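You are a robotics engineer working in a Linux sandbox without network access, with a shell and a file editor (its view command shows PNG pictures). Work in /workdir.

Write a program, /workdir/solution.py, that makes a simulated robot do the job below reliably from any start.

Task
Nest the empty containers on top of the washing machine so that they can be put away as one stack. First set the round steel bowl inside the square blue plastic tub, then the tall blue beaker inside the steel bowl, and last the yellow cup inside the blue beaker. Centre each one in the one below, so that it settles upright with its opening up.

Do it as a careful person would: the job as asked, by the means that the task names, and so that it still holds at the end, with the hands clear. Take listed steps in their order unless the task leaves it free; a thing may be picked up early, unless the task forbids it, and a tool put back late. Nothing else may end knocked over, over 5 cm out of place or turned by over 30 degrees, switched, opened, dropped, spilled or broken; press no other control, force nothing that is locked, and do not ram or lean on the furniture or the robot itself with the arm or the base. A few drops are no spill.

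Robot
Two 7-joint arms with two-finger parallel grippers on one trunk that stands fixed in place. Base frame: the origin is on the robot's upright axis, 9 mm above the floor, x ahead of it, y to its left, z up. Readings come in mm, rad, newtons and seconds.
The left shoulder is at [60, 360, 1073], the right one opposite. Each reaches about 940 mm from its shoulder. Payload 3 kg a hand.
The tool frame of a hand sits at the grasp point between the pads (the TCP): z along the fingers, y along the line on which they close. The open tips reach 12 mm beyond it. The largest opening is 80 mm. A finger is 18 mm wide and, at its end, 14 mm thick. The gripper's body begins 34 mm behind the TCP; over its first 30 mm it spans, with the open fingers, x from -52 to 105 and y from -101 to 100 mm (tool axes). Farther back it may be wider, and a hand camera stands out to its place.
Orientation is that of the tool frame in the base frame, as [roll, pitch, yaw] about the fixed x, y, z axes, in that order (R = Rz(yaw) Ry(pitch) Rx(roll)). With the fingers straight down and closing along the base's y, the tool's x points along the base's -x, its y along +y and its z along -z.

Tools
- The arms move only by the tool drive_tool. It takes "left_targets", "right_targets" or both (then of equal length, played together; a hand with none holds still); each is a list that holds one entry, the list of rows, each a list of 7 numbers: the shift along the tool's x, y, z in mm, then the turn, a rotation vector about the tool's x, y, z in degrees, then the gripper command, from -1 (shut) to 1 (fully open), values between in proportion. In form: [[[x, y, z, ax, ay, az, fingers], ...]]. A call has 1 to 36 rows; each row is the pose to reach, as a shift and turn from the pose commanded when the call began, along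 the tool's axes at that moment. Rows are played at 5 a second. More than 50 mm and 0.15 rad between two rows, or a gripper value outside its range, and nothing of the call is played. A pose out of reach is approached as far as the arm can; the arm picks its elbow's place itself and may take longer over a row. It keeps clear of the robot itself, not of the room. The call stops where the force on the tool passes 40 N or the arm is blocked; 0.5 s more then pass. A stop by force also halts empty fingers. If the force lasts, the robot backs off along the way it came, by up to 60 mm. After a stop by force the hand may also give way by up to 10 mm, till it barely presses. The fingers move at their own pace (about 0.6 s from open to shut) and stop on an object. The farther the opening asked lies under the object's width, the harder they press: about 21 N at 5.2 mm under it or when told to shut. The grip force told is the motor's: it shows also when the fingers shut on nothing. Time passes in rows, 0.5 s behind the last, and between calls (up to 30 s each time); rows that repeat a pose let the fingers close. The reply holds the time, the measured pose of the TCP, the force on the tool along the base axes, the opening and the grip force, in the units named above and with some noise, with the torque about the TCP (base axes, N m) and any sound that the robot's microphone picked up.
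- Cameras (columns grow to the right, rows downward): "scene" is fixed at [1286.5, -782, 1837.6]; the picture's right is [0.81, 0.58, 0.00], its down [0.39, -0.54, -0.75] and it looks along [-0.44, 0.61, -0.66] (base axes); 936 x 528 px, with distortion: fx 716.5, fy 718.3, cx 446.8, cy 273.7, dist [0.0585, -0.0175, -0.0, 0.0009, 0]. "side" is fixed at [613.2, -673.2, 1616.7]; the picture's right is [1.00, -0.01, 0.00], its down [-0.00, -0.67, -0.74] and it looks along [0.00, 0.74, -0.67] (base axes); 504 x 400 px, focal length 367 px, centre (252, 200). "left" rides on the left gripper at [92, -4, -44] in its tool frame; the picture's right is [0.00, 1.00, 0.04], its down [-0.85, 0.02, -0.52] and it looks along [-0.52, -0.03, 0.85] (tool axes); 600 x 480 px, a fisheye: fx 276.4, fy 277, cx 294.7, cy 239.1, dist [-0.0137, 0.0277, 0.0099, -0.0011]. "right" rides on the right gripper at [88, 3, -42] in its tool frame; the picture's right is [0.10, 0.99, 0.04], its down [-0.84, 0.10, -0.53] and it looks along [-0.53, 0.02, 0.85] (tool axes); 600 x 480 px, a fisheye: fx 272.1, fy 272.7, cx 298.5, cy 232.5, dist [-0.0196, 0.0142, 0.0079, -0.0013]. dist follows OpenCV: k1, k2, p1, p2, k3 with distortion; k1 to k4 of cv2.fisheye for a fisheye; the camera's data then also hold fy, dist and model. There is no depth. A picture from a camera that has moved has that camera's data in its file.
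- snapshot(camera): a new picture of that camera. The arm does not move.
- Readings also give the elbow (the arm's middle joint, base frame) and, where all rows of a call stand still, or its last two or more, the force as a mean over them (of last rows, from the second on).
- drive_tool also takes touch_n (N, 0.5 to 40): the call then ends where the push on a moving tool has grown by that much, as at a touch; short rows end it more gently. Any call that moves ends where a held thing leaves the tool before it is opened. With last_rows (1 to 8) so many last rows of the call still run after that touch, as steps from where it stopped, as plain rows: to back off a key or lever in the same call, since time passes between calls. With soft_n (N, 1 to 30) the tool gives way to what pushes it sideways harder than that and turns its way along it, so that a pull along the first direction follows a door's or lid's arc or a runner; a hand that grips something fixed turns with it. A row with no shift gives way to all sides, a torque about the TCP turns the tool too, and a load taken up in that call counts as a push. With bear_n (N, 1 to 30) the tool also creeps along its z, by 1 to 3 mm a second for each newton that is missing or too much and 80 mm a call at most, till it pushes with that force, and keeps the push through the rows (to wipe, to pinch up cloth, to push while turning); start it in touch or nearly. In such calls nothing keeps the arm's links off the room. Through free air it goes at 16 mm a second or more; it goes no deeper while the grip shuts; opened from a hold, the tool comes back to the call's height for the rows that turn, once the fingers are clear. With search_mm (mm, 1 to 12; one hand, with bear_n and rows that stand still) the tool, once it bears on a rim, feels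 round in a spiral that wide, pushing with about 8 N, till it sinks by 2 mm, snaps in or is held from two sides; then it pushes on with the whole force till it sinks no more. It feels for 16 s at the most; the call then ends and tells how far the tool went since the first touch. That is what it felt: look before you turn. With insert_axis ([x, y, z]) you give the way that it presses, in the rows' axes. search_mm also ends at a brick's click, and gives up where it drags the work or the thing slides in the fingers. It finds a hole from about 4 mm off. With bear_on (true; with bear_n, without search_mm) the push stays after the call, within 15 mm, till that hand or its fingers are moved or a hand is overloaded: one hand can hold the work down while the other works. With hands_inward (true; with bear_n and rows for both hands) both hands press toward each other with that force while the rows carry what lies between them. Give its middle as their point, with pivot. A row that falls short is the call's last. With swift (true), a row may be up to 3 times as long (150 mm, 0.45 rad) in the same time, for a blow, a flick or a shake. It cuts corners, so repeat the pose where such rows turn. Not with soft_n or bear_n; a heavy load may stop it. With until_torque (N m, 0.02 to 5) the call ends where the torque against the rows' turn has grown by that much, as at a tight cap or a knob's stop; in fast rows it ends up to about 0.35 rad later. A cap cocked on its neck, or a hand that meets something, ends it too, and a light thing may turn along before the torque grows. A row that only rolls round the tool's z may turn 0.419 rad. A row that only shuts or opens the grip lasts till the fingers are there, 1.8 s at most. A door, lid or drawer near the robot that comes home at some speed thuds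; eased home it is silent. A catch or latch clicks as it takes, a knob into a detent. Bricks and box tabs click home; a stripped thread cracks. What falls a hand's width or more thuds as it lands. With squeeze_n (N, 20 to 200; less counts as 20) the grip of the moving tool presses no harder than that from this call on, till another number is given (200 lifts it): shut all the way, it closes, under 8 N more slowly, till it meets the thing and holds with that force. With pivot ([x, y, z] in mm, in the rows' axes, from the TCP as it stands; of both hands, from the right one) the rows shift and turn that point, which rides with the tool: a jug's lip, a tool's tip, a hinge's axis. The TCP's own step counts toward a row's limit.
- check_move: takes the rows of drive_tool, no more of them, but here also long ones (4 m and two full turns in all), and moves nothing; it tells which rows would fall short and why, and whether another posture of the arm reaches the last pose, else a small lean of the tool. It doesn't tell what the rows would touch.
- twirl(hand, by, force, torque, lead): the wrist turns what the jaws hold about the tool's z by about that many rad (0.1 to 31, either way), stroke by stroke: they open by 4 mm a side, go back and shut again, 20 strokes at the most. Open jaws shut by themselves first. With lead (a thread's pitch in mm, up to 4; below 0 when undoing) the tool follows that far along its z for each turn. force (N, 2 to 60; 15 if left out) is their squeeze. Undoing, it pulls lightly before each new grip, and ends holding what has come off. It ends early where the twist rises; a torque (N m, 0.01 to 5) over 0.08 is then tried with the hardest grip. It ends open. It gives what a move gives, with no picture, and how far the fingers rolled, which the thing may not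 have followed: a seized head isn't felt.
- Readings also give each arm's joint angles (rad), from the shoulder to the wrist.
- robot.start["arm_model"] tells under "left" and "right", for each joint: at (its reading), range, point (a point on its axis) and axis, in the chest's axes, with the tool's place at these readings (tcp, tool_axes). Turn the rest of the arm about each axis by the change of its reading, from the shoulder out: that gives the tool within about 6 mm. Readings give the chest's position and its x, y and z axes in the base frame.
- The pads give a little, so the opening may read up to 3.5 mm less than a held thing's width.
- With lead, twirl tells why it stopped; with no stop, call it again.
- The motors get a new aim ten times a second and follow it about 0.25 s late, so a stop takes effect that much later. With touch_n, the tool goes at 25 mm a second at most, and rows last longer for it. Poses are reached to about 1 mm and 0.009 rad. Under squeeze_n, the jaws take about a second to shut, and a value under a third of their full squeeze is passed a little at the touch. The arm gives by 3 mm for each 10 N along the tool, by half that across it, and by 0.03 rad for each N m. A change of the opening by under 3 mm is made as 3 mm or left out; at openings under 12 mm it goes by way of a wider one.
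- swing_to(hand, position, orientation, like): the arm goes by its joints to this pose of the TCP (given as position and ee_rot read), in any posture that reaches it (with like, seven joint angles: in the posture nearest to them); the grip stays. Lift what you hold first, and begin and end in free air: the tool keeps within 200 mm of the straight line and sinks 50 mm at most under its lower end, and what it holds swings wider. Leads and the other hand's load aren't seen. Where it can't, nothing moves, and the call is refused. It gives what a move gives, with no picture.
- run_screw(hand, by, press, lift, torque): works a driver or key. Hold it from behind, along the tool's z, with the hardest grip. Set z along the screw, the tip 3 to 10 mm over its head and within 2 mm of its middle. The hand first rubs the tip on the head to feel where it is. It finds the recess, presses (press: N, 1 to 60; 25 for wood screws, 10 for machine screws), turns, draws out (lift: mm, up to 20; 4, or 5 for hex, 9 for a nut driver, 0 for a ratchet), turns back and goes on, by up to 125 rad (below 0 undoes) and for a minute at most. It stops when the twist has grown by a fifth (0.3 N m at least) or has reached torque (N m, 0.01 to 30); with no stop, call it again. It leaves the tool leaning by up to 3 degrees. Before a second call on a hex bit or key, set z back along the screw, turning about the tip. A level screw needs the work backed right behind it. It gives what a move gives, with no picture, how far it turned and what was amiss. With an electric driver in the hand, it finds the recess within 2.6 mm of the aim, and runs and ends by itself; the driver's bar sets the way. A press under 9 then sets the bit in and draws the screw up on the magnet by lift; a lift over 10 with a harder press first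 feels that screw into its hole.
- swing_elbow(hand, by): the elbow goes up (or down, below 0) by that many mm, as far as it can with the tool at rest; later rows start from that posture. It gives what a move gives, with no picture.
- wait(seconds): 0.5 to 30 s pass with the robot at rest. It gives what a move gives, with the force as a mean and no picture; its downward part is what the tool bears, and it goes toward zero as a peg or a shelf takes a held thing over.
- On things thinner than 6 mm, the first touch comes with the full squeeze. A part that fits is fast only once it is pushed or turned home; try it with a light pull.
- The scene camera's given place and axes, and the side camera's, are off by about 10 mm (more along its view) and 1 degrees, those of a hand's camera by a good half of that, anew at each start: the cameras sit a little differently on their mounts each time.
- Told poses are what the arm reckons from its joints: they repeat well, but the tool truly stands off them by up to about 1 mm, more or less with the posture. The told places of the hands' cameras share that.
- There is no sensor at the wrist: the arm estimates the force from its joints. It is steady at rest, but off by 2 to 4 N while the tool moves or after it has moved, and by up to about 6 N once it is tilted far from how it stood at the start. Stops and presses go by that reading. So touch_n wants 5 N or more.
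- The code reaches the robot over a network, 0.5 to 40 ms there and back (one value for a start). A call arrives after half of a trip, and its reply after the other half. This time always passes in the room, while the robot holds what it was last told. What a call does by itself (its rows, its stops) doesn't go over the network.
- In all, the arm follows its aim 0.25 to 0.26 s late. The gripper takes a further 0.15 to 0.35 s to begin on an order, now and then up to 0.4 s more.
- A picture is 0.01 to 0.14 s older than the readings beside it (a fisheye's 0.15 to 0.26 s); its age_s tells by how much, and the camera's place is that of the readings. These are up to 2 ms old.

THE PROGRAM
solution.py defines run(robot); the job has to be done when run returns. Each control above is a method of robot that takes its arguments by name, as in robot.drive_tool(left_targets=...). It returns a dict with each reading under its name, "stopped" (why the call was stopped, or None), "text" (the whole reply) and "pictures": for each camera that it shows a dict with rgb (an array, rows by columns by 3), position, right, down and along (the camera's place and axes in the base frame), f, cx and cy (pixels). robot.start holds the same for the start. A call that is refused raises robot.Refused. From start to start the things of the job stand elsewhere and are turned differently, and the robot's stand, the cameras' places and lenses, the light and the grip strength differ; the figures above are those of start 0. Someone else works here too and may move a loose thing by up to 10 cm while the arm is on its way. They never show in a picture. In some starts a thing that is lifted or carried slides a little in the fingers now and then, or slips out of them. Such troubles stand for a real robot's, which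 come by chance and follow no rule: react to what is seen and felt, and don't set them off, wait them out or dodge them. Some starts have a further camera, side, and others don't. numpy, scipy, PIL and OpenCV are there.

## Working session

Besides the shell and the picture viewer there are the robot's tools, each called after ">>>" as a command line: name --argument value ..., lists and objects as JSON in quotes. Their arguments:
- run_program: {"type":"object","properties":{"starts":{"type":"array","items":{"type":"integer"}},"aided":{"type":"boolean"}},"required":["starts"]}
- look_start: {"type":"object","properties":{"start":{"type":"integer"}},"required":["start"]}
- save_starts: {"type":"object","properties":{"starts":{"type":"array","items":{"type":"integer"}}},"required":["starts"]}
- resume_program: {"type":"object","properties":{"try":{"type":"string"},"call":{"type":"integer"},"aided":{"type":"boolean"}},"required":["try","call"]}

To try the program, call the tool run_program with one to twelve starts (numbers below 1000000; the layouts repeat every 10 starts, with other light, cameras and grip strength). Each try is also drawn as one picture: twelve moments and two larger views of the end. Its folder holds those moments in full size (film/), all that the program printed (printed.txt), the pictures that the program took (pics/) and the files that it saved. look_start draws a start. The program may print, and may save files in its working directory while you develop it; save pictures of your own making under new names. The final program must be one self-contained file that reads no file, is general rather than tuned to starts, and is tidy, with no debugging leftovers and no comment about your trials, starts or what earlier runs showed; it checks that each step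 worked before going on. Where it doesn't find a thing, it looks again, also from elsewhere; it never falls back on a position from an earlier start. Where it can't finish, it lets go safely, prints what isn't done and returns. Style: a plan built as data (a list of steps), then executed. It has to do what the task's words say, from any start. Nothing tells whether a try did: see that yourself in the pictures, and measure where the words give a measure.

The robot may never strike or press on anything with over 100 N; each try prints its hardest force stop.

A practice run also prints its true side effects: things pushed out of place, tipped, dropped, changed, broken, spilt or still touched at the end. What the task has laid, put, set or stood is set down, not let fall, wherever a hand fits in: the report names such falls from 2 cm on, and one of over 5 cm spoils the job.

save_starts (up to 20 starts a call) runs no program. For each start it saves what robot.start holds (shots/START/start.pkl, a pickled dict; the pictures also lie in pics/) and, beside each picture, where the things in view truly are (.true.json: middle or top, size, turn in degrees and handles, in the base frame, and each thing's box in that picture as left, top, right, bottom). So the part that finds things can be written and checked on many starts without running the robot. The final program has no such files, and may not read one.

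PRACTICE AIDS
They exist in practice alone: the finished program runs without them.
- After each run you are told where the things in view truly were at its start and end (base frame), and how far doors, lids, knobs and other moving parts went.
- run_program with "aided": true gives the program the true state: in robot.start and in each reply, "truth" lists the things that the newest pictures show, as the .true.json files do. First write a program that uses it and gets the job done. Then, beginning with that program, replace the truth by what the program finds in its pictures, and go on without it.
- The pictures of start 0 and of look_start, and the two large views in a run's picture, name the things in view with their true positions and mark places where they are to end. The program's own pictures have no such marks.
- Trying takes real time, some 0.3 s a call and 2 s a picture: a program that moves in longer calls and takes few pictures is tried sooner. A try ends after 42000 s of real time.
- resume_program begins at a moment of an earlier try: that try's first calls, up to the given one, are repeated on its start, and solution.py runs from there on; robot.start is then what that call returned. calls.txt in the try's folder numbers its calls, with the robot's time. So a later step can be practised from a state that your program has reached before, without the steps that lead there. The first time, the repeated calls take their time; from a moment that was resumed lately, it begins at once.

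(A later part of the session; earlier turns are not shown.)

>>> run_program --starts '[26,27,28,29,30,31,32,33,34,35]'

```text
start 26: the program ran to its end; ended at 236 s after 105 calls; force stops 0; side effects: none; picture: runs/019_start26/film.png
truly, at the start (base frame, mm): steel bowl middle [836.0, -156.0, 878.0], turned -165.0 degrees; dryer cup top [747.0, 110.0, 854.0], turned -121.0 degrees; tooth mug middle [717.0, 295.0, 897.0], turned -148.0 degrees; soda bowl top [836.0, -156.0, 854.0], turned -165.0 degrees; rinsing cup middle [591.0, 22.0, 887.0], turned -132.0 degrees; tooth mug top [717.0, 295.0, 855.0], turned -148.0 degrees; dryer water tank middle [747.0, 110.0, 885.0], turned -121.0 degrees; washing machine programme dial middle [564.0, -85.0, 762.0], turned to -0.0 degrees (shut 0.0, open 240.0)
truly, at the end (base frame, mm): steel bowl middle [751.0, 111.0, 882.0], turned -116.0 degrees; dryer cup top [747.0, 110.0, 854.0], turned -121.0 degrees; tooth mug middle [751.0, 111.0, 905.0], turned -150.0 degrees; soda bowl top [751.0, 111.0, 858.0], turned -116.0 degrees; rinsing cup middle [752.0, 111.0, 930.0], turned -118.0 degrees; tooth mug top [751.0, 111.0, 863.0], turned -150.0 degrees; basin tap lever middle [555.0, 756.0, 993.0], turned to -0.0 degrees (shut 0.0, open 22.0)
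truly, parts that move: washing machine programme dial turns from 0 (shut) to 240 (open) degrees: -0 at the start, -0 to -0 on the way, -0 at the end; basin tap lever turns from 0 (shut) to 22 (open) degrees: -0 at the start, -0 to -0 on the way, -0 at the end

start 27: the program ran to its end; ended at 235 s after 106 calls; force stops 0; side effects: none; picture: runs/019_start27/film.png
truly, at the start (base frame, mm): steel bowl middle [793.0, -59.0, 879.0], turned -92.0 degrees; dryer cup top [716.0, 142.0, 855.0], turned 135.0 degrees; tooth mug middle [679.0, 296.0, 899.0], turned -84.0 degrees; soda bowl top [793.0, -59.0, 855.0], turned -92.0 degrees; rinsing cup middle [533.0, 154.0, 889.0], turned -24.0 degrees; tooth mug top [679.0, 296.0, 856.0], turned -84.0 degrees; dryer water tank middle [716.0, 142.0, 886.0], turned 135.0 degrees
truly, at the end (base frame, mm): steel bowl middle [718.0, 145.0, 883.0], turned -110.0 degrees; tooth mug middle [721.0, 144.0, 907.0], turned -93.0 degrees; soda bowl top [718.0, 145.0, 859.0], turned -110.0 degrees; rinsing cup middle [721.0, 144.0, 931.0], turned -19.0 degrees; tooth mug top [721.0, 144.0, 864.0], turned -93.0 degrees; basin tap lever middle [578.0, 741.0, 994.0], turned to -0.0 degrees (shut 0.0, open 22.0); basin plug middle [697.0, 635.0, 862.0], turned -38.0 degrees
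truly, parts that move: basin tap lever turns from 0 (shut) to 22 (open) degrees: -0 at the start, -0 to -0 on the way, -0 at the end; washing machine programme dial turns from 0 (shut) to 240 (open) degrees: -0 at the start, -0 to -0 on the way, -0 at the end; washing machine detergent drawer slides from 0 (shut) to 240 (open) mm: 0 at the start, 0 to 0 on the way, 0 at the end; washing machine start button slides from 0 (shut) to 3 (open) mm: -0 at the start, -0 to -0 on the way, -0 at the end; washer water valve turns from -90 (shut) to 0 (open) degrees: 0 at the start, 0 to 0 on the way, 0 at the end

start 28: the program ran to its end; ended at 303 s after 139 calls; force stops 0; side effects: none; picture: runs/019_start28/film.png
truly, at the start (base frame, mm): steel bowl middle [852.0, -101.0, 875.0], turned -118.0 degrees; dryer cup top [663.0, 111.0, 851.0], turned -42.0 degrees; tooth mug middle [599.0, 267.0, 895.0], turned 100.0 degrees; soda bowl top [852.0, -101.0, 851.0], turned -118.0 degrees; rinsing cup middle [485.0, 180.0, 885.0], turned -153.0 degrees; tooth mug top [599.0, 267.0, 852.0], turned 100.0 degrees; toothpaste tube middle [609.0, 662.0, 1358.0], turned -43.0 degrees; serum pump bottle middle [561.0, 703.0, 1321.0], turned -46.0 degrees; serum pump bottle pump middle [559.0, 700.0, 1387.0], slid to -0.0 (shut 0.0, open 12.0); lip balm jar lid middle [510.0, 752.0, 1305.0], turned -47.0 degrees; dryer water tank middle [663.0, 111.0, 882.0], turned -42.0 degrees; washing machine programme dial middle [597.0, -72.0, 759.0], turned to -0.0 degrees (shut 0.0, open 240.0)
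truly, at the end (base frame, mm): steel bowl middle [664.0, 113.0, 879.0], turned -110.0 degrees; dryer cup top [663.0, 111.0, 851.0], turned -42.0 degrees; tooth mug middle [666.0, 112.0, 903.0], turned 88.0 degrees; soda bowl top [664.0, 113.0, 855.0], turned -110.0 degrees; rinsing cup middle [666.0, 112.0, 927.0], turned -158.0 degrees; tooth mug top [666.0, 112.0, 860.0], turned 88.0 degrees; serum pump bottle middle [561.0, 703.0, 1321.0], turned -46.0 degrees; lip balm jar lid middle [510.0, 752.0, 1305.0], turned -47.0 degrees; toothpaste tube middle [609.0, 662.0, 1358.0], turned -43.0 degrees; serum pump bottle pump middle [559.0, 700.0, 1387.0], slid to -0.0 (shut 0.0, open 12.0); basin tap lever middle [543.0, 767.0, 990.0], turned to -0.0 degrees (shut 0.0, open 22.0); cough syrup bottle middle [391.0, 866.0, 1329.0], turned -24.0 degrees; basin plug middle [593.0, 709.0, 858.0], turned -6.0 degrees
truly, parts that move: serum pump bottle pump slides from 0 (shut) to 12 (open) mm: -0 at the start, -0 to -0 on the way, -0 at the end; washing machine programme dial turns from 0 (shut) to 240 (open) degrees: -0 at the start, -0 to -0 on the way, -0 at the end; basin tap lever turns from 0 (shut) to 22 (open) degrees: -0 at the start, -0 to -0 on the way, -0 at the end; washing machine detergent drawer slides from 0 (shut) to 240 (open) mm: 0 at the start, 0 to 0 on the way, 0 at the end; sensor soap dispenser power button slides from 0 (shut) to 3 (open) mm: -0 at the start, -0 to -0 on the way, -0 at the end; washing machine start button slides from 0 (shut) to 3 (open) mm: -0 at the start, -0 to -0 on the way, -0 at the end; washer water valve turns from -90 (shut) to 0 (open) degrees: 0 at the start, 0 to 0 on the way, 0 at the end
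bowl: it has slid in the fingers

start 29: the program ran to its end; ended at 243 s after 112 calls; force stops 0; side effects: none; picture: runs/019_start29/film.png
truly, at the start (base frame, mm): steel bowl middle [757.0, -124.0, 888.0], turned -88.0 degrees; dryer cup top [650.0, 193.0, 864.0], turned -123.0 degrees; tooth mug middle [762.0, 378.0, 907.0], turned -34.0 degrees; soda bowl top [757.0, -124.0, 864.0], turned -88.0 degrees; rinsing cup middle [608.0, -4.0, 897.0], turned 7.0 degrees; tooth mug top [762.0, 378.0, 865.0], turned -34.0 degrees; toothpaste tube middle [589.0, 650.0, 1371.0], turned -43.0 degrees; serum pump bottle middle [540.0, 691.0, 1334.0], turned -46.0 degrees; lip balm jar middle [489.0, 740.0, 1308.0], turned -47.0 degrees
truly, at the end (base frame, mm): steel bowl middle [651.0, 194.0, 892.0], turned -10.0 degrees; dryer cup top [649.0, 192.0, 864.0], turned -123.0 degrees; tooth mug middle [654.0, 194.0, 915.0], turned -36.0 degrees; soda bowl top [651.0, 194.0, 868.0], turned -10.0 degrees; rinsing cup middle [655.0, 194.0, 940.0], turned 35.0 degrees; tooth mug top [654.0, 194.0, 873.0], turned -36.0 degrees; serum pump bottle middle [540.0, 691.0, 1334.0], turned -46.0 degrees; lip balm jar middle [489.0, 740.0, 1308.0], turned -47.0 degrees; toothpaste tube middle [589.0, 650.0, 1371.0], turned -43.0 degrees; basin tap lever middle [522.0, 755.0, 1003.0], turned to -0.0 degrees (shut 0.0, open 22.0); basin plug middle [608.0, 745.0, 870.0], turned -6.0 degrees
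truly, parts that move: basin tap lever turns from 0 (shut) to 22 (open) degrees: -0 at the start, -0 to -0 on the way, -0 at the end; washing machine programme dial turns from 0 (shut) to 240 (open) degrees: -0 at the start, -0 to -0 on the way, -0 at the end; washing machine detergent drawer slides from 0 (shut) to 240 (open) mm: 0 at the start, 0 to 0 on the way, 0 at the end; washing machine start button slides from 0 (shut) to 3 (open) mm: -0 at the start, -0 to -0 on the way, -0 at the end; sensor soap dispenser power button slides from 0 (shut) to 3 (open) mm: -0 at the start, -0 to -0 on the way, -0 at the end; washer water valve turns from -90 (shut) to 0 (open) degrees: 0 at the start, 0 to 0 on the way, 0 at the end

start 30: the program ran to its end; ended at 292 s after 137 calls; force stops 0; side effects: none; picture: runs/019_start30/film.png
truly, at the start (base frame, mm): steel bowl middle [857.0, -237.0, 869.0], turned -107.0 degrees; dryer cup top [749.0, -41.0, 845.0], turned 99.0 degrees; tooth mug middle [831.0, 354.0, 889.0], turned 77.0 degrees; soda bowl top [857.0, -237.0, 845.0], turned -107.0 degrees; rinsing cup middle [532.0, 26.0, 879.0], turned -62.0 degrees; tooth mug top [831.0, 354.0, 846.0], turned 77.0 degrees; toothpaste tube middle [689.0, 565.0, 1352.0], turned -48.0 degrees; serum pump bottle middle [644.0, 610.0, 1315.0], turned -51.0 degrees; serum pump bottle pump middle [642.0, 608.0, 1381.0], slid to -0.0 (shut 0.0, open 12.0); lip balm jar middle [598.0, 664.0, 1289.0], turned -53.0 degrees; lip balm jar lid middle [598.0, 664.0, 1299.0], turned -53.0 degrees; dryer water tank middle [749.0, -41.0, 876.0], turned 99.0 degrees; washing machine programme dial middle [608.0, -164.0, 753.0], turned to -0.0 degrees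 (shut 0.0, open 240.0)
truly, at the end (base frame, mm): steel bowl middle [755.0, -43.0, 873.0], turned -119.0 degrees; tooth mug middle [757.0, -44.0, 897.0], turned 50.0 degrees; rinsing cup middle [757.0, -44.0, 921.0], turned -64.0 degrees; lip balm jar middle [598.0, 664.0, 1289.0], turned -53.0 degrees; lip balm jar lid middle [598.0, 664.0, 1299.0], turned -53.0 degrees; serum pump bottle middle [644.0, 610.0, 1315.0], turned -51.0 degrees; toothpaste tube middle [689.0, 565.0, 1352.0], turned -48.0 degrees; serum pump bottle pump middle [642.0, 608.0, 1381.0], slid to -0.0 (shut 0.0, open 12.0); basin tap lever middle [632.0, 676.0, 984.0], turned to -0.0 degrees (shut 0.0, open 22.0); right shower door middle [245.0, 864.0, 1168.0], turned to 26.6 degrees (shut 0.0, open 36.0)
truly, parts that move: serum pump bottle pump slides from 0 (shut) to 12 (open) mm: -0 at the start, -0 to -0 on the way, -0 at the end; washing machine programme dial turns from 0 (shut) to 240 (open) degrees: -0 at the start, -0 to -0 on the way, -0 at the end; basin tap lever turns from 0 (shut) to 22 (open) degrees: -0 at the start, -0 to -0 on the way, -0 at the end; right shower door turns from 0 (shut) to 36 (open) degrees: 26.6 at the start, 26.6 to 26.6 on the way, 26.6 at the end; sensor soap dispenser power button slides from 0 (shut) to 3 (open) mm: -0 at the start, -0 to -0 on the way, -0 at the end; washing machine detergent drawer slides from 0 (shut) to 240 (open) mm: 0 at the start, 0 to 0 on the way, 0 at the end; washing machine start button slides from 0 (shut) to 3 (open) mm: -0 at the start, -0 to -0 on the way, -0 at the end; washer water valve turns from -90 (shut) to 0 (open) degrees: 0 at the start, 0 to 0 on the way, 0 at the end
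cup: stopped in row 4 (right hand): the held thing left the tool; the commanded pose is now the measured one

start 31: the program ran to its end; ended at 211 s after 103 calls; force stops 0; side effects: none; picture: runs/019_start31/film.png
truly, at the start (base frame, mm): steel bowl middle [845.0, -31.0, 883.0], turned 71.0 degrees; dryer cup top [744.0, 154.0, 859.0], turned 50.0 degrees; tooth mug middle [771.0, 326.0, 902.0], turned 66.0 degrees; soda bowl top [845.0, -31.0, 859.0], turned 71.0 degrees; rinsing cup middle [552.0, 157.0, 892.0], turned -1.0 degrees; tooth mug top [771.0, 326.0, 860.0], turned 66.0 degrees
truly, at the end (base frame, mm): steel bowl middle [744.0, 150.0, 887.0], turned 11.0 degrees; dryer cup top [744.0, 154.0, 859.0], turned 50.0 degrees; tooth mug middle [746.0, 149.0, 910.0], turned 46.0 degrees; soda bowl top [744.0, 150.0, 863.0], turned 11.0 degrees; rinsing cup middle [746.0, 149.0, 935.0], turned 4.0 degrees; tooth mug top [746.0, 149.0, 868.0], turned 46.0 degrees; basin tap lever middle [500.0, 804.0, 998.0], turned to -0.0 degrees (shut 0.0, open 22.0)
truly, parts that move: washing machine programme dial turns from 0 (shut) to 240 (open) degrees: -0 at the start, -0 to -0 on the way, -0 at the end; washing machine detergent drawer slides from 0 (shut) to 240 (open) mm: 0 at the start, 0 to 0 on the way, 0 at the end; basin tap lever turns from 0 (shut) to 22 (open) degrees: -0 at the start, -0 to -0 on the way, -0 at the end

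start 32: the program ran to its end; ended at 244 s after 112 calls; force stops 0; side effects: none; picture: runs/019_start32/film.png
truly, at the start (base frame, mm): steel bowl middle [905.0, -259.0, 873.0], turned 41.0 degrees; dryer cup top [760.0, 9.0, 849.0], turned -141.0 degrees; tooth mug middle [809.0, 260.0, 893.0], turned 37.0 degrees; soda bowl top [905.0, -259.0, 849.0], turned 41.0 degrees; rinsing cup middle [655.0, -72.0, 883.0], turned -130.0 degrees; tooth mug top [809.0, 260.0, 850.0], turned 37.0 degrees; toothpaste tube middle [700.0, 567.0, 1356.0], turned -48.0 degrees
truly, at the end (base frame, mm): steel bowl middle [762.0, 10.0, 877.0], turned 42.0 degrees; dryer cup top [760.0, 9.0, 849.0], turned -141.0 degrees; tooth mug middle [763.0, 9.0, 901.0], turned 19.0 degrees; soda bowl top [762.0, 10.0, 853.0], turned 42.0 degrees; rinsing cup middle [763.0, 9.0, 925.0], turned -164.0 degrees; tooth mug top [763.0, 9.0, 858.0], turned 19.0 degrees; toothpaste tube middle [700.0, 567.0, 1356.0], turned -48.0 degrees; basin tap lever middle [642.0, 678.0, 988.0], turned to -0.0 degrees (shut 0.0, open 22.0)
truly, parts that move: basin tap lever turns from 0 (shut) to 22 (open) degrees: -0 at the start, -0 to -0 on the way, -0 at the end; washing machine programme dial turns from 0 (shut) to 240 (open) degrees: -0 at the start, -0 to -0 on the way, -0 at the end; washing machine detergent drawer slides from 0 (shut) to 240 (open) mm: 0 at the start, 0 to 0 on the way, 0 at the end; washing machine start button slides from 0 (shut) to 3 (open) mm: -0 at the start, -0 to -0 on the way, -0 at the end; sensor soap dispenser power button slides from 0 (shut) to 3 (open) mm: -0 at the start, -0 to -0 on the way, -0 at the end; washer water valve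 turns from -90 (shut) to 0 (open) degrees: 0 at the start, 0 to 0 on the way, 0 at the end

start 33: the program ran to its end; ended at 247 s after 113 calls; force stops 0; side effects: none; picture: runs/019_start33/film.png
truly, at the start (base frame, mm): steel bowl middle [869.0, -105.0, 884.0], turned 2.0 degrees; dryer cup top [717.0, 89.0, 860.0], turned 156.0 degrees; tooth mug middle [832.0, 328.0, 904.0], turned -124.0 degrees; soda bowl top [869.0, -105.0, 860.0], turned 2.0 degrees; rinsing cup middle [548.0, 274.0, 894.0], turned -145.0 degrees; tooth mug top [832.0, 328.0, 861.0], turned -124.0 degrees; toothpaste tube middle [590.0, 647.0, 1367.0], turned -43.0 degrees; dryer water tank middle [717.0, 89.0, 891.0], turned 156.0 degrees; washing machine programme dial middle [577.0, -87.0, 768.0], turned to -0.0 degrees (shut 0.0, open 240.0); sensor soap dispenser power button middle [1044.0, -151.0, 1060.0], slid to -0.0 (shut 0.0, open 3.0)
truly, at the end (base frame, mm): steel bowl middle [719.0, 88.0, 888.0], turned 43.0 degrees; dryer cup top [716.0, 88.0, 860.0], turned 156.0 degrees; tooth mug middle [719.0, 89.0, 912.0], turned -144.0 degrees; soda bowl top [719.0, 88.0, 864.0], turned 43.0 degrees; rinsing cup middle [719.0, 89.0, 936.0], turned -147.0 degrees; tooth mug top [719.0, 89.0, 869.0], turned -144.0 degrees; toothpaste tube middle [590.0, 647.0, 1367.0], turned -43.0 degrees; basin tap lever middle [523.0, 752.0, 1000.0], turned to -0.0 degrees (shut 0.0, open 22.0); basin plug middle [607.0, 676.0, 867.0], turned -9.0 degrees; cleaning cloth middle [428.0, 840.0, 869.0], its own corners [[332.0, 785.0, 830.0], [361.0, 861.0, 857.0], [545.0, 862.0, 869.0], [423.0, 796.0, 882.0]], 23% lying open
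truly, parts that move: washing machine programme dial turns from 0 (shut) to 240 (open) degrees: -0 at the start, -0 to -0 on the way, -0 at the end; sensor soap dispenser power button slides from 0 (shut) to 3 (open) mm: -0 at the start, -0 to -0 on the way, -0 at the end; basin tap lever turns from 0 (shut) to 22 (open) degrees: -0 at the start, -0 to -0 on the way, -0 at the end; washing machine detergent drawer slides from 0 (shut) to 240 (open) mm: 0 at the start, 0 to 0 on the way, 0 at the end; washing machine start button slides from 0 (shut) to 3 (open) mm: -0 at the start, -0 to -0 on the way, -0 at the end; washer water valve turns from -90 (shut) to 0 (open) degrees: 0 at the start, 0 to 0 on the way, 0 at the end

start 34: the program ran to its end; ended at 194 s after 92 calls; force stops 0; side effects: none; picture: runs/019_start34/film.png
truly, at the start (base frame, mm): steel bowl middle [578.0, 414.0, 874.0], turned 102.0 degrees; dryer cup top [557.0, 638.0, 850.0], turned -16.0 degrees; tooth mug middle [472.0, 846.0, 893.0], turned 173.0 degrees; soda bowl top [578.0, 414.0, 850.0], turned 102.0 degrees; rinsing cup middle [373.0, 487.0, 883.0], turned 20.0 degrees; tooth mug top [472.0, 846.0, 851.0], turned 173.0 degrees; dryer water tank middle [557.0, 638.0, 881.0], turned -16.0 degrees
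truly, at the end (base frame, mm): steel bowl middle [558.0, 642.0, 878.0], turned 131.0 degrees; dryer cup top [557.0, 638.0, 850.0], turned -16.0 degrees; tooth mug middle [559.0, 643.0, 901.0], turned 147.0 degrees; soda bowl top [558.0, 642.0, 854.0], turned 131.0 degrees; rinsing cup middle [559.0, 643.0, 926.0], turned 33.0 degrees; tooth mug top [559.0, 643.0, 859.0], turned 147.0 degrees; dryer water tank middle [557.0, 638.0, 881.0], turned -16.0 degrees; washing machine plug middle [479.0, 984.0, 1056.0], turned -7.0 degrees; toothpaste tube middle [67.0, 916.0, 1357.0], turned -5.0 degrees; laundry capsule middle [557.0, 836.0, 855.0], turned 56.0 degrees
truly, parts that move: sensor soap dispenser power button slides from 0 (shut) to 3 (open) mm: -0 at the start, -0 to -0 on the way, -0 at the end; washer water valve turns from -90 (shut) to 0 (open) degrees: 0 at the start, 0 to 0 on the way, 0 at the end; washing machine programme dial turns from 0 (shut) to 240 (open) degrees: -0 at the start, -0 to -0 on the way, -0 at the end; washing machine detergent drawer slides from 0 (shut) to 240 (open) mm: 0 at the start, 0 to 0 on the way, 0 at the end; washing machine start button slides from 0 (shut) to 3 (open) mm: -0 at the start, -0 to -0 on the way, -0 at the end

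start 35: the program ran to its end; ended at 201 s after 93 calls; force stops 0; side effects: none; picture: runs/019_start35/film.png
truly, at the start (base frame, mm): steel bowl middle [765.0, -159.0, 871.0], turned 30.0 degrees; dryer cup top [856.0, 134.0, 847.0], turned 12.0 degrees; tooth mug middle [686.0, 82.0, 890.0], turned -112.0 degrees; soda bowl top [765.0, -159.0, 847.0], turned 30.0 degrees; rinsing cup middle [568.0, 4.0, 880.0], turned 24.0 degrees; tooth mug top [686.0, 82.0, 848.0], turned -112.0 degrees; washing machine programme dial middle [598.0, -132.0, 755.0], turned to -0.0 degrees (shut 0.0, open 240.0)
truly, at the end (base frame, mm): steel bowl middle [857.0, 132.0, 875.0], turned 42.0 degrees; dryer cup top [854.0, 134.0, 847.0], turned 12.0 degrees; tooth mug middle [858.0, 132.0, 898.0], turned -104.0 degrees; soda bowl top [857.0, 132.0, 851.0], turned 42.0 degrees; rinsing cup middle [858.0, 132.0, 923.0], turned 34.0 degrees; tooth mug top [858.0, 132.0, 856.0], turned -104.0 degrees; serum pump bottle middle [646.0, 642.0, 1317.0], turned -52.0 degrees; lip balm jar lid middle [600.0, 696.0, 1301.0], turned -53.0 degrees; toothpaste tube middle [689.0, 596.0, 1354.0], turned -49.0 degrees; serum pump bottle pump middle [643.0, 640.0, 1382.0], slid to -0.0 (shut 0.0, open 12.0); basin tap lever middle [635.0, 708.0, 986.0], turned to -0.0 degrees (shut 0.0, open 22.0); cough syrup bottle middle [494.0, 823.0, 1325.0], turned -30.0 degrees
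truly, parts that move: washing machine programme dial turns from 0 (shut) to 240 (open) degrees: -0 at the start, -0 to -0 on the way, -0 at the end; washing machine detergent drawer slides from 0 (shut) to 240 (open) mm: 0 at the start, 0 to 0 on the way, 0 at the end; washer water valve turns from -90 (shut) to 0 (open) degrees: 0 at the start, 0 to 0 on the way, 0 at the end; washing machine start button slides from 0 (shut) to 3 (open) mm: -0 at the start, -0 to -0 on the way, -0 at the end; sensor soap dispenser power button slides from 0 (shut) to 3 (open) mm: -0 at the start, -0 to -0 on the way, -0 at the end; serum pump bottle pump slides from 0 (shut) to 12 (open) mm: -0 at the start, -0 to -0 on the way, -0 at the end; basin tap lever turns from 0 (shut) to 22 (open) degrees: -0 at the start, -0 to -0 on the way, -0 at the end
```

View /workdir/runs/019_start30/film.png

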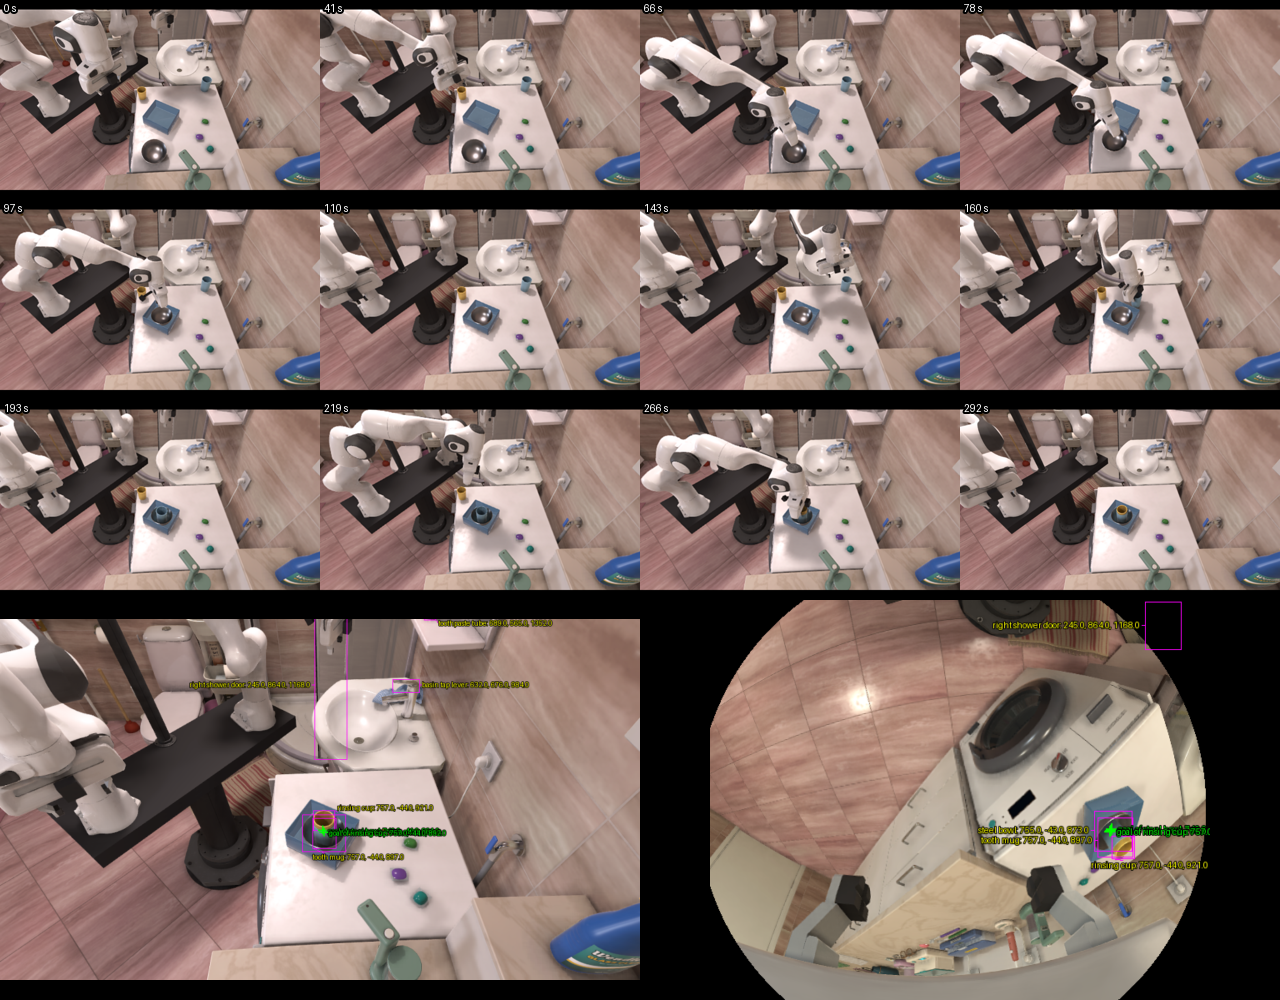

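```bash
cd /workdir && cat src/p1.py src/p2.py
```

```text
"""Nest the steel bowl, the blue beaker and the yellow cup in the blue tub.

The containers are found by fitting their outlines to the pictures. The job
is a list of steps; each step is checked by sight and touch before the next.
Lengths are in mm and angles in degrees unless a name says otherwise.
"""
import contextlib
import itertools
from collections import namedtuple

import cv2
import numpy as np
from scipy.sparse.csgraph import dijkstra
from scipy.spatial import cKDTree
from scipy.spatial.transform import Rotation

UP = np.array([0.0, 0.0, 1.0])
HANDS = ("left", "right")
MACHINE_HEIGHT = 850.0  # of a standard machine; only the seed for measuring it


# ------------------------------------------------------------------ geometry

def unit(v):
    return v / (np.linalg.norm(v, axis=-1, keepdims=True) + 1e-12)


def turn(axis, angle):
    return Rotation.from_euler(axis, angle, degrees=True).as_matrix()


def turn_by(vector):
    return cv2.Rodrigues(np.radians(np.asarray(vector, float)))[0]


def turn_of(matrix):
    return Rotation.from_matrix(matrix).as_rotvec(degrees=True)


def heading(v):
    return np.degrees(np.arctan2(v[1], v[0]))


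def toward(angle):
    return np.array([np.cos(np.radians(angle)), np.sin(np.radians(angle)), 0.0])


def wrapped(angle):
    return (angle + 180.0) % 360.0 - 180.0


def apart(a, b):
    """Level distance between two points."""
    return float(np.hypot(*(a - b)[:2]))


def level_grid(reach, step):
    ticks = np.arange(-int(reach / step), int(reach / step) + 1) * step
    return np.array([(x, y, 0.0) for x in ticks for y in ticks])


class Pose:
    """A rigid placement: position p and rotation R."""

    def __init__(self, p, R=np.eye(3)):
        self.p, self.R = np.array(p, float), np.array(R, float)

    def __matmul__(self, other):
        return Pose(self.outward(other.p), self.R @ other.R)

    def inverse(self):
        return Pose(-self.R.T @ self.p, self.R.T)

    def outward(self, points):
        return np.asarray(points) @ self.R.T + self.p

    def inward(self, points):
        return (points - self.p) @ self.R

    def shifted(self, by):
        return Pose(self.p + by, self.R)

    def nudged(self, change, about):
        """Shifted by change[:3] and turned by change[3:] about a point."""
        R = turn_by(change[3:])
        return Pose(about + R @ (self.p - about) + change[:3], R @ self.R)

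    @property
    def tilt(self):
        return float(np.degrees(np.arccos(np.clip(self.R[2, 2], -1, 1))))


class Container:
    """An open vessel. Its section is a rectangle (core) grown by a radius
    that varies with the height (profile); its frame is at its foot's middle.
    hues weigh the log colours so that it stands out from the white machine
    (the first) and from the blue tub (the last)."""

    def __init__(self, name, profile, wall, floor, hues=(), core=(0, 0)):
        self.name, self.wall, self.floor = name, wall, floor
        self.levels, self.radii = np.array(profile, float).T
        self.core = np.array(core, float)
        self.is_round = not self.core.any()
        self.hues = hues
        self.scale = np.ones(3)
        self.pose = None
        self.in_tub = False

    @property
    def hue(self):
        return np.float32(self.hues[-1 if self.in_tub else 0]) if self.hues else None

    @property
    def height(self):
        return self.levels[-1] * self.scale[2]

    @property
    def radius(self):
        return (self.radii[-1] + np.hypot(*self.core)) * self.scale[0]

    def radius_at(self, z):
        return np.interp(z / self.scale[2], self.levels, self.radii) * self.scale[0]

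    def wedges_in(self, outer):
        return outer.radius < self.radius + 10

    def middle(self, pose=None):
        return (pose or self.pose).outward(UP * self.height / 2)

    def mouth(self, pose=None):
        return (pose or self.pose).outward(UP * self.height)

    def lowest(self, pose):
        return pose.outward(self.surface())[:, 2].min()

    def ring(self, z, radius, count=48):
        """Points round the section, at nominal size."""
        angles = (np.arange(count) + 0.5) * 2 * np.pi / count
        spokes = np.c_[np.cos(angles), np.sin(angles)]
        return np.c_[np.sign(spokes) * self.core + radius * spokes, np.full(count, z)]

    def skin(self, count=48):
        return np.vstack([self.ring(z, r, count) for z, r in zip(self.levels, self.radii)])

    def surface(self):
        """Points all over the outside, at true size."""
        return self.scale * np.vstack([self.ring(z, np.interp(z, self.levels, self.radii), 24)
                                       for z in np.linspace(0, self.levels[-1], 9)])

    def resting(self, tilt, yaw=0):
        """Its pose with the lowest point at height 0 and the middle over the origin."""
        R = turn("z", yaw) @ turn("y", tilt)
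        return Pose([*(-R[:2, 2] * self.height / 2), -self.lowest(Pose(0 * UP, R))], R)

    def distance(self, points, solid=False):
        """From points to the vessel's wall and floor, or to its whole bulk."""
        q = self.pose.inward(points) / self.scale
        over = np.abs(q[..., :2]) - self.core
        out = (np.linalg.norm(np.maximum(over, 0), axis=-1) + np.minimum(over.max(-1), 0)
               - np.interp(q[..., 2], self.levels, self.radii))
        beyond = np.maximum(q[..., 2] - self.levels[-1], -q[..., 2])
        if solid:
            return (np.hypot(np.maximum(out, 0), np.maximum(beyond, 0))
                    + np.minimum(np.maximum(out, beyond), 0))
        to_wall = np.hypot(np.maximum(np.abs(out + self.wall / 2) - self.wall / 2, 0),
                           np.maximum(beyond, 0))
        return np.minimum(to_wall, np.hypot(np.maximum(out, 0), q[..., 2]))


class Clutter:
    """Small things that lie about, such as laundry capsules."""
    height = 22

    def __init__(self, points=()):
        self.tree = cKDTree(np.vstack([np.zeros((1, 3)), *points]))

    def distance(self, points):
        return self.tree.query(points)[0] - self.height / 2


def gap(points, things):
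    """From points to the bulk of the nearest of these containers."""
    return np.min([thing.distance(points, solid=True) for thing in things], axis=0)


def containers():
    """Nominal shapes; their true sizes are measured in the pictures."""
    return {c.name: c for c in (
        Container("tub", [(0, 2.7), (69.6, 2.7)], 2.7, 4, hues=[(-1, 0, 1)], core=(72, 82)),
        Container("cup", [(0, 25.3), (75.2, 29.7)], 3, 4, hues=[(0.4, 0.6, -1)]),
        Container("beaker", [(0, 27.8), (95.3, 32.7)], 3, 5, hues=[(-1.3, 0.5, 0.8), (-0.4, 1.4, -0.6)]),
        Container("bowl", [(0, 32), (6, 40), (22, 53), (56, 63)], 1.2, 4))}


def block(xs, ys, zs, step=9.0):
    """Points on the faces of a box."""
    ticks = [np.linspace(a, b, int(np.ceil((b - a) / step)) + 1) for a, b in (xs, ys, zs)]
    points = np.stack(np.meshgrid(*ticks), -1).reshape(-1, 3)
    return points[((points == points.min(0)) | (points == points.max(0))).any(1)]


HAND_BOXES = (((-20, 20), (-101, 101), (-60, -34)), ((-32, 32), (-104, 104), (-125, -60)),
              ((-55, -30), (-18, 18), (-95, -44)), ((-55, 55), (-55, 55), (-200, -110)))
CAMERA_BOXES = (((78, 112), (-20, 20), (-92, -38)), ((30, 80), (-10, 10), (-105, -70)))


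def finger_boxes(opening):
    half = opening / 2
    parts = ((0, 14, -6, 12), (2, 18, -13, -6), (6, 22, -21, -13), (10, 26, -34, -21))
    return [((-10, 10), tuple(sorted((side * (half + a), side * (half + b)))), (z0, z1))
            for side in (-1, 1) for a, b, z0, z1 in parts]


# -------------------------------------------------------------------- vision

Contour = namedtuple("Contour", "points tangents is_outline")
Sighting = namedtuple("Sighting", "view thing points pixels normals tried")


class View:
    """A picture with its camera; for a hand's camera also the tool's pose."""

    def __init__(self, camera, picture, tool=None, opening=80.0):
        self.camera, self.tool, self.opening = camera, tool, opening
        axes = np.array([picture[k] for k in ("right", "down", "along")], float).T
        self.told = self.pose = Pose(picture["position"], axes)
        self.focal = np.array([picture["f"], picture.get("fy", picture["f"])])
        self.centre = np.array([picture["cx"], picture["cy"]])
        self.fisheye = picture.get("model") == "fisheye"
        self.dist = np.array(picture.get("dist", np.zeros(5)), float)
        rgb = np.asarray(picture["rgb"], np.float32)
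        self.sharp = cv2.GaussianBlur(rgb, (0, 0), 0.7) + 8
        self.soft = np.log(cv2.GaussianBlur(rgb, (0, 0), 1.3) + 8)
        self.size = np.array(rgb.shape[1::-1])
        self.lens_radius = np.inf
        if self.fisheye:
            rows, columns = np.nonzero(self.sharp.max(-1) > 35)
            radii = np.hypot(columns - self.centre[0], rows - self.centre[1])
            self.lens_radius = np.percentile(radii, 99.7) if len(radii) else 0.0

    def correct(self, mount_error):
        self.pose = self.told @ Pose(mount_error[:3], turn_by(mount_error[3:]))

    def project(self, points):
        q, k = self.pose.inward(points), self.dist
        if self.fisheye:
            r = np.hypot(q[..., 0], q[..., 1]) + 1e-9
            t = np.minimum(np.arctan2(r, q[..., 2]), 1.7)
            s = t * t
            xy = q[..., :2] * (t * (1 + s * (k[0] + s * (k[1] + s * (k[2] + s * k[3])))) / r)[..., None]
        else:
            xy = np.clip(q[..., :2] / np.maximum(q[..., 2:], 1e-3), -1.3, 1.3)
            s = (xy * xy).sum(-1, keepdims=True)
            skew = k[[3, 2]]
            xy = xy * (1 + s * (k[0] + s * (k[1] + s * k[4])) + 2 * (xy @ skew)[..., None]) + s * skew
        return xy * self.focal + self.centre

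    def in_frame(self, pixels, margin=5):
        return (((pixels > margin) & (pixels < self.size - 1 - margin)).all(-1)
                & (np.linalg.norm(pixels - self.centre, axis=-1) < self.lens_radius - margin))

    def mm_per_pixel(self, point):
        return np.linalg.norm(point - self.pose.p) / self.focal[0]

    def hidden(self, points, others, margin=2.0):
        """Which points lie behind other containers or the camera's own hand."""
        ways = self.pose.p - points
        lengths = np.linalg.norm(ways, axis=1)[:, None]
        steps = np.minimum(np.arange(5.0, min(lengths.max(initial=9), 600), 3.0), lengths)
        rays = points[:, None] + unit(ways)[:, None] * steps[..., None]
        hidden = np.zeros(len(points), bool)
        for other in others:
            hidden |= (other.distance(rays) < margin).any(1)
        if self.tool is not None:
            rays = self.tool.inward(rays)
            for box in np.array([*HAND_BOXES[:2], *finger_boxes(self.opening)]):
                hidden |= ((rays > box[:, 0] - 3) & (rays < box[:, 1] + 3)).all(-1).any(1)
        return hidden


def merit(match):
    """The score of a pair of pose and score."""
    return match[1]


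def sample(image, pixels):
    flat = pixels.reshape(len(pixels), -1, 2).astype(np.float32)
    values = cv2.remap(image, flat, None, cv2.INTER_LINEAR, borderMode=cv2.BORDER_REPLICATE)
    return values.reshape(*pixels.shape[:-1], 3)


def spread(loop, eye, count):
    """Points and tangents evenly along a closed polygon, as seen from eye."""
    loop = np.vstack([loop, loop[:1]])
    length = np.r_[0, np.cumsum(np.linalg.norm(np.diff(unit(loop - eye), axis=0), axis=1))]
    at = np.interp((np.arange(count) + 0.5) / count * length[-1], length, np.arange(len(loop)))
    index = at.astype(int)
    sides = np.diff(loop, axis=0)[index]
    return loop[index] + sides * (at - index)[:, None], unit(sides)


def contour(view, thing, pose, count, others=None, by_mouth=False):
    """The edges that the thing would show: its outline and its near rim, or
    (by_mouth) all of its mouth and the outline below. With others given, the
    parts that something hides are left out."""
    eye = pose.inward(view.pose.p) / thing.scale
    skin = thing.skin(96 if thing.is_round else 16)
    ahead = unit(skin.mean(0) - eye)
    across = unit(np.cross(ahead, [0.31, 0.59, 0.07]))
    seen = (skin - eye) @ np.array([across, np.cross(ahead, across), ahead]).T
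    flat = seen[:, :2] / np.maximum(seen[:, 2:], 3.0)
    hull = cv2.convexHull(1000 * flat.astype(np.float32), returnPoints=False)[:, 0]
    points, tangents = spread(skin[hull], eye, count)
    is_outline = np.ones(count, bool)
    if thing.is_round and eye[2] > thing.levels[-1] + 8:
        lip = thing.ring(thing.levels[-1], thing.radii[-1] - thing.wall, 96)
        rim, along = spread(lip[::-1], eye, count * 2 // 3)
        slope = np.diff(thing.radii)[-1] / np.diff(thing.levels)[-1]
        shown = (((unit(rim * [1, 1, 0]) - slope * UP) * unit(eye - rim)).sum(1) > 0.08) | by_mouth
        below = points[:, 2] < thing.levels[-1] - 3 if by_mouth else is_outline
        points, tangents = np.vstack([points[below], rim[shown]]), np.vstack([tangents[below], along[shown]])
        is_outline = np.arange(len(points)) < below.sum()
    keep = slice(None) if others is None else ~view.hidden(pose.outward(points * thing.scale), others)
    return Contour(points[keep], tangents[keep], is_outline[keep])


def drawn(view, thing, pose, edges, shifts=0.0):
    """Pixels of a contour with their tangents and outward normals."""
    points = pose.outward(edges.points * thing.scale) + shifts
    pixels = view.project(points)
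    along = unit(view.project(points + edges.tangents @ pose.R.T) - pixels)
    return pixels, along, along[..., ::-1] * [1, -1]


def likeness(view, thing, pose, shifts, slack, others=None):
    """For each shift of the pose, how well the picture shows the contour
    within slack: about 0.7 on the thing and about 0 on anything else."""
    edges = contour(view, thing, pose, 40, others)
    if len(edges.points) < 10:
        return np.zeros(len(shifts))
    pixels, along, normals = drawn(view, thing, pose, edges, shifts[:, None])
    gap = np.clip(slack / view.mm_per_pixel(thing.middle(pose)), 2.0, 12.0)

    def contrast(way):
        step = sample(view.soft, pixels - gap * way) - sample(view.soft, pixels + gap * way)
        size = np.linalg.norm(step, axis=-1) * 0.6
        return size if thing.hue is None else np.where(edges.is_outline, step @ thing.hue, size)

    over, beside = contrast(normals), np.abs(contrast(along))
    score = np.maximum((over - beside) / (np.abs(over) + beside + 0.08), -0.4)
    shown = view.in_frame(pixels)
    return (score * shown).sum(1) / np.maximum(shown.sum(1), 28)


def sight(view, thing, pose, reach, others):
    """The picture's edges within reach pixels of the contour."""
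    edges = contour(view, thing, pose, 120, others, by_mouth=thing.hue is not None)
    pixels, along, normals = drawn(view, thing, pose, edges)
    shown = view.in_frame(pixels)
    points, is_outline = edges.points[shown], edges.is_outline[shown]
    pixels, along, normals = pixels[shown], along[shown], normals[shown]
    if not len(points):
        return Sighting(view, thing, points, pixels, normals, 0)
    offsets = np.arange(-reach - 1.5, reach + 1.6, 0.5)
    lines = pixels[:, None] + offsets[:, None] * normals[:, None]
    colours = np.mean([sample(view.sharp, lines + k * along[:, None]) for k in (-1.5, 0, 1.5)], axis=0)
    step = (colours[:, :-4] - colours[:, 4:]) / colours.mean(1, keepdims=True)
    strength = np.linalg.norm(step, axis=-1) * 0.6
    offsets, lines = offsets[2:-2], lines[:, 2:-2]
    if thing.hue is not None:
        tint = (sample(view.soft, lines - 2 * normals[:, None])
                - sample(view.soft, lines + 2 * normals[:, None])) @ thing.hue
        worth = np.where(is_outline[:, None], np.maximum(tint, 0) + 0.15 * np.minimum(strength, 0.3),
                         strength * (step.sum(-1) < 0))
    else:
        worth = np.sqrt(strength)
    before, here, after = strength[:, :-2], strength[:, 1:-1], strength[:, 2:]
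    peaks = (here > before) & (here >= after) & (here > 0.03)
    worth = worth[:, 1:-1] * peaks * np.exp(-0.7 * (offsets[1:-1] / reach) ** 2)
    best = np.arange(len(points)), worth.argmax(1)
    bend = np.minimum(before[best] - 2 * here[best] + after[best], -1e-6)
    found = offsets[1:-1][best[1]] + 0.25 * (before[best] - after[best]) / bend
    good = worth[best] > 0
    return Sighting(view, thing, points[good], (pixels + found[:, None] * normals)[good],
                    normals[good], len(points))


def misses(sighting, pose):
    """How many pixels each sighted edge lies off the contour."""
    pixels = sighting.view.project(pose.outward(sighting.points * sighting.thing.scale))
    return ((pixels - sighting.pixels) * sighting.normals).sum(1)


def tolerance(sighting, pose):
    """Pixels by which a true edge may miss: blur, or from close by the shape's error."""
    return max(1.0, 0.7 / sighting.view.mm_per_pixel(sighting.thing.middle(pose)))


def agreement(sighting, pose):
    """The share of the visible contour that has an edge on it."""
    return (np.abs(misses(sighting, pose)) < tolerance(sighting, pose)).sum() / max(sighting.tried, 50)


def robust_solve(residuals, spreads, x, scales):
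    """Gauss-Newton with a zero-mean prior on x; one round for each outlier scale."""
    for scale in scales:
        r = residuals(x)
        J = np.array([residuals(x + 0.01 * d) - r for d in np.diag(spreads)]).T / 0.01
        weights = 0.5 / (1 + (r / scale) ** 2) ** 2
        step = np.linalg.solve((J.T * weights) @ J + np.eye(len(x)), (J.T * weights) @ r + x / spreads)
        x = x - step * spreads
    return x


def fit(views, thing, pose, spreads, others, reaches=(7, 4, 2.5), about=None):
    """The pose near the given one that suits the pictures, and its agreement.
    spreads tell how freely it may shift and turn along the base axes."""
    about = thing.middle(pose) if about is None else about
    change = np.zeros(6)
    for reach in reaches:
        sightings = [sight(v, thing, pose.nudged(change, about), reach, others) for v in views]
        change = robust_solve(
            lambda x: np.concatenate([misses(s, pose.nudged(x, about)) for s in sightings]),
            np.array(spreads, float), change, (reach, 0.7 * reach, 0.5 * reach))
    pose = pose.nudged(change, about)
    shares = [agreement(s, pose) for s in sightings]
    return pose, np.average(shares, weights=[s.tried + 1e-6 for s in sightings])


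def sliding(thing, pose, rise=0.01):
    """Spreads for a thing that may slide and turn on a level surface."""
    return (30, 30, rise, 0.01, 0.01, 0.01 if thing.is_round and pose.tilt < 10 else 10)


def settle(views, thing, guesses, others):
    """From rough guesses at a round thing's pose, the best one and its agreement."""
    def refined(rough):
        pose, share = fit(views, thing, rough, (15,) * 6, others, (10, 7, 4, 2.5))
        looks = max(likeness(v, thing, pose, np.zeros((1, 3)), 3, others)[0] for v in views)
        return pose, share * np.clip(looks / 0.3, 0, 1)

    matches = sorted(map(refined, guesses), key=merit, reverse=True)
    for pose, _ in matches[:3] if merit(matches[0]) < 0.8 else ():
        axis, hinge = pose.R[:, 2], unit(np.cross(UP, pose.R[:, 2]))
        matches += [refined(pose.nudged(np.r_[shift * axis, angle * hinge], thing.middle(pose)))
                    for shift in (-12, 0, 12) for angle in (-20, 0, 20, 180)]
    return max(matches, key=merit)


def in_hand(view, thing, pose):
    """The pose and agreement of a thing in the camera's hand; it may have slid or swung from pose."""
    def refined(drop, swing):
        seed = pose.nudged(np.r_[-drop * UP, swing], view.tool.p)
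        return fit([view], thing, seed, (3, 3, 5, 5, 5, 5), [], (14, 8, 5, 3), view.tool.p)

    unmoved = refined(0, np.zeros(3))
    if merit(unmoved) > 0.75:
        return unmoved
    swings = [view.tool.R @ (x, y, 0) for x, y in ((0, 0), (10, 0), (-10, 0), (0, 9), (0, -9), (0, 18), (0, -18))]
    moved = max(itertools.starmap(refined, itertools.product(range(-4, 30, 4), swings)), key=merit)
    return moved if merit(moved) > merit(unmoved) + 0.1 else unmoved


def scan(views, thing, around, reach, allowed, attitudes=None, others=None, loose=0):
    """For each attitude (upright, if none are given) the pose at the height of
    around, and within reach of it, that looks most like the thing; as pairs of
    pose and score, best first. The views may disagree by loose grid steps."""
    step, side = (8.0, 17) if attitudes else (6.0, 15) if thing.is_round else (10.0, 9)
    patch, patches = level_grid(step * (side // 2) + 1, step), level_grid(reach + 44, step * side)
    count = int(round(np.sqrt(len(patches))))
    yaws = [0] if thing.is_round else np.arange(0, 180, np.degrees(2.4 * step / thing.radius))

    def as_map(values):
        values = np.reshape(values, (count, count, side, side, -1))
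        return values.transpose(0, 2, 1, 3, 4).reshape(count * side, count * side, -1)

    spots = around + patches[:, None] + patch
    wanted, found = allowed(spots), []
    for attitude in attitudes or [thing.resting(0, yaw) for yaw in yaws]:
        total = 0
        for view in views:
            scores = np.zeros(wanted.shape)
            for row, at, use in zip(scores, around + patches, wanted):
                if use.any():
                    row[use] = likeness(view, thing, attitude.shifted(at), patch[use], step, others)
            scores = as_map(scores)[..., 0]
            eased = cv2.dilate(scores, np.ones((2 * loose + 1,) * 2, np.uint8))
            total = total + np.maximum(0.8 * eased + 0.2 * scores, 0.15)
        total = total / len(views) * as_map(wanted)[..., 0]
        index = np.unravel_index(total.argmax(), total.shape)
        found.append((attitude.shifted(as_map(spots)[index]), total[index]))
    return sorted(found, key=merit, reverse=True)
```

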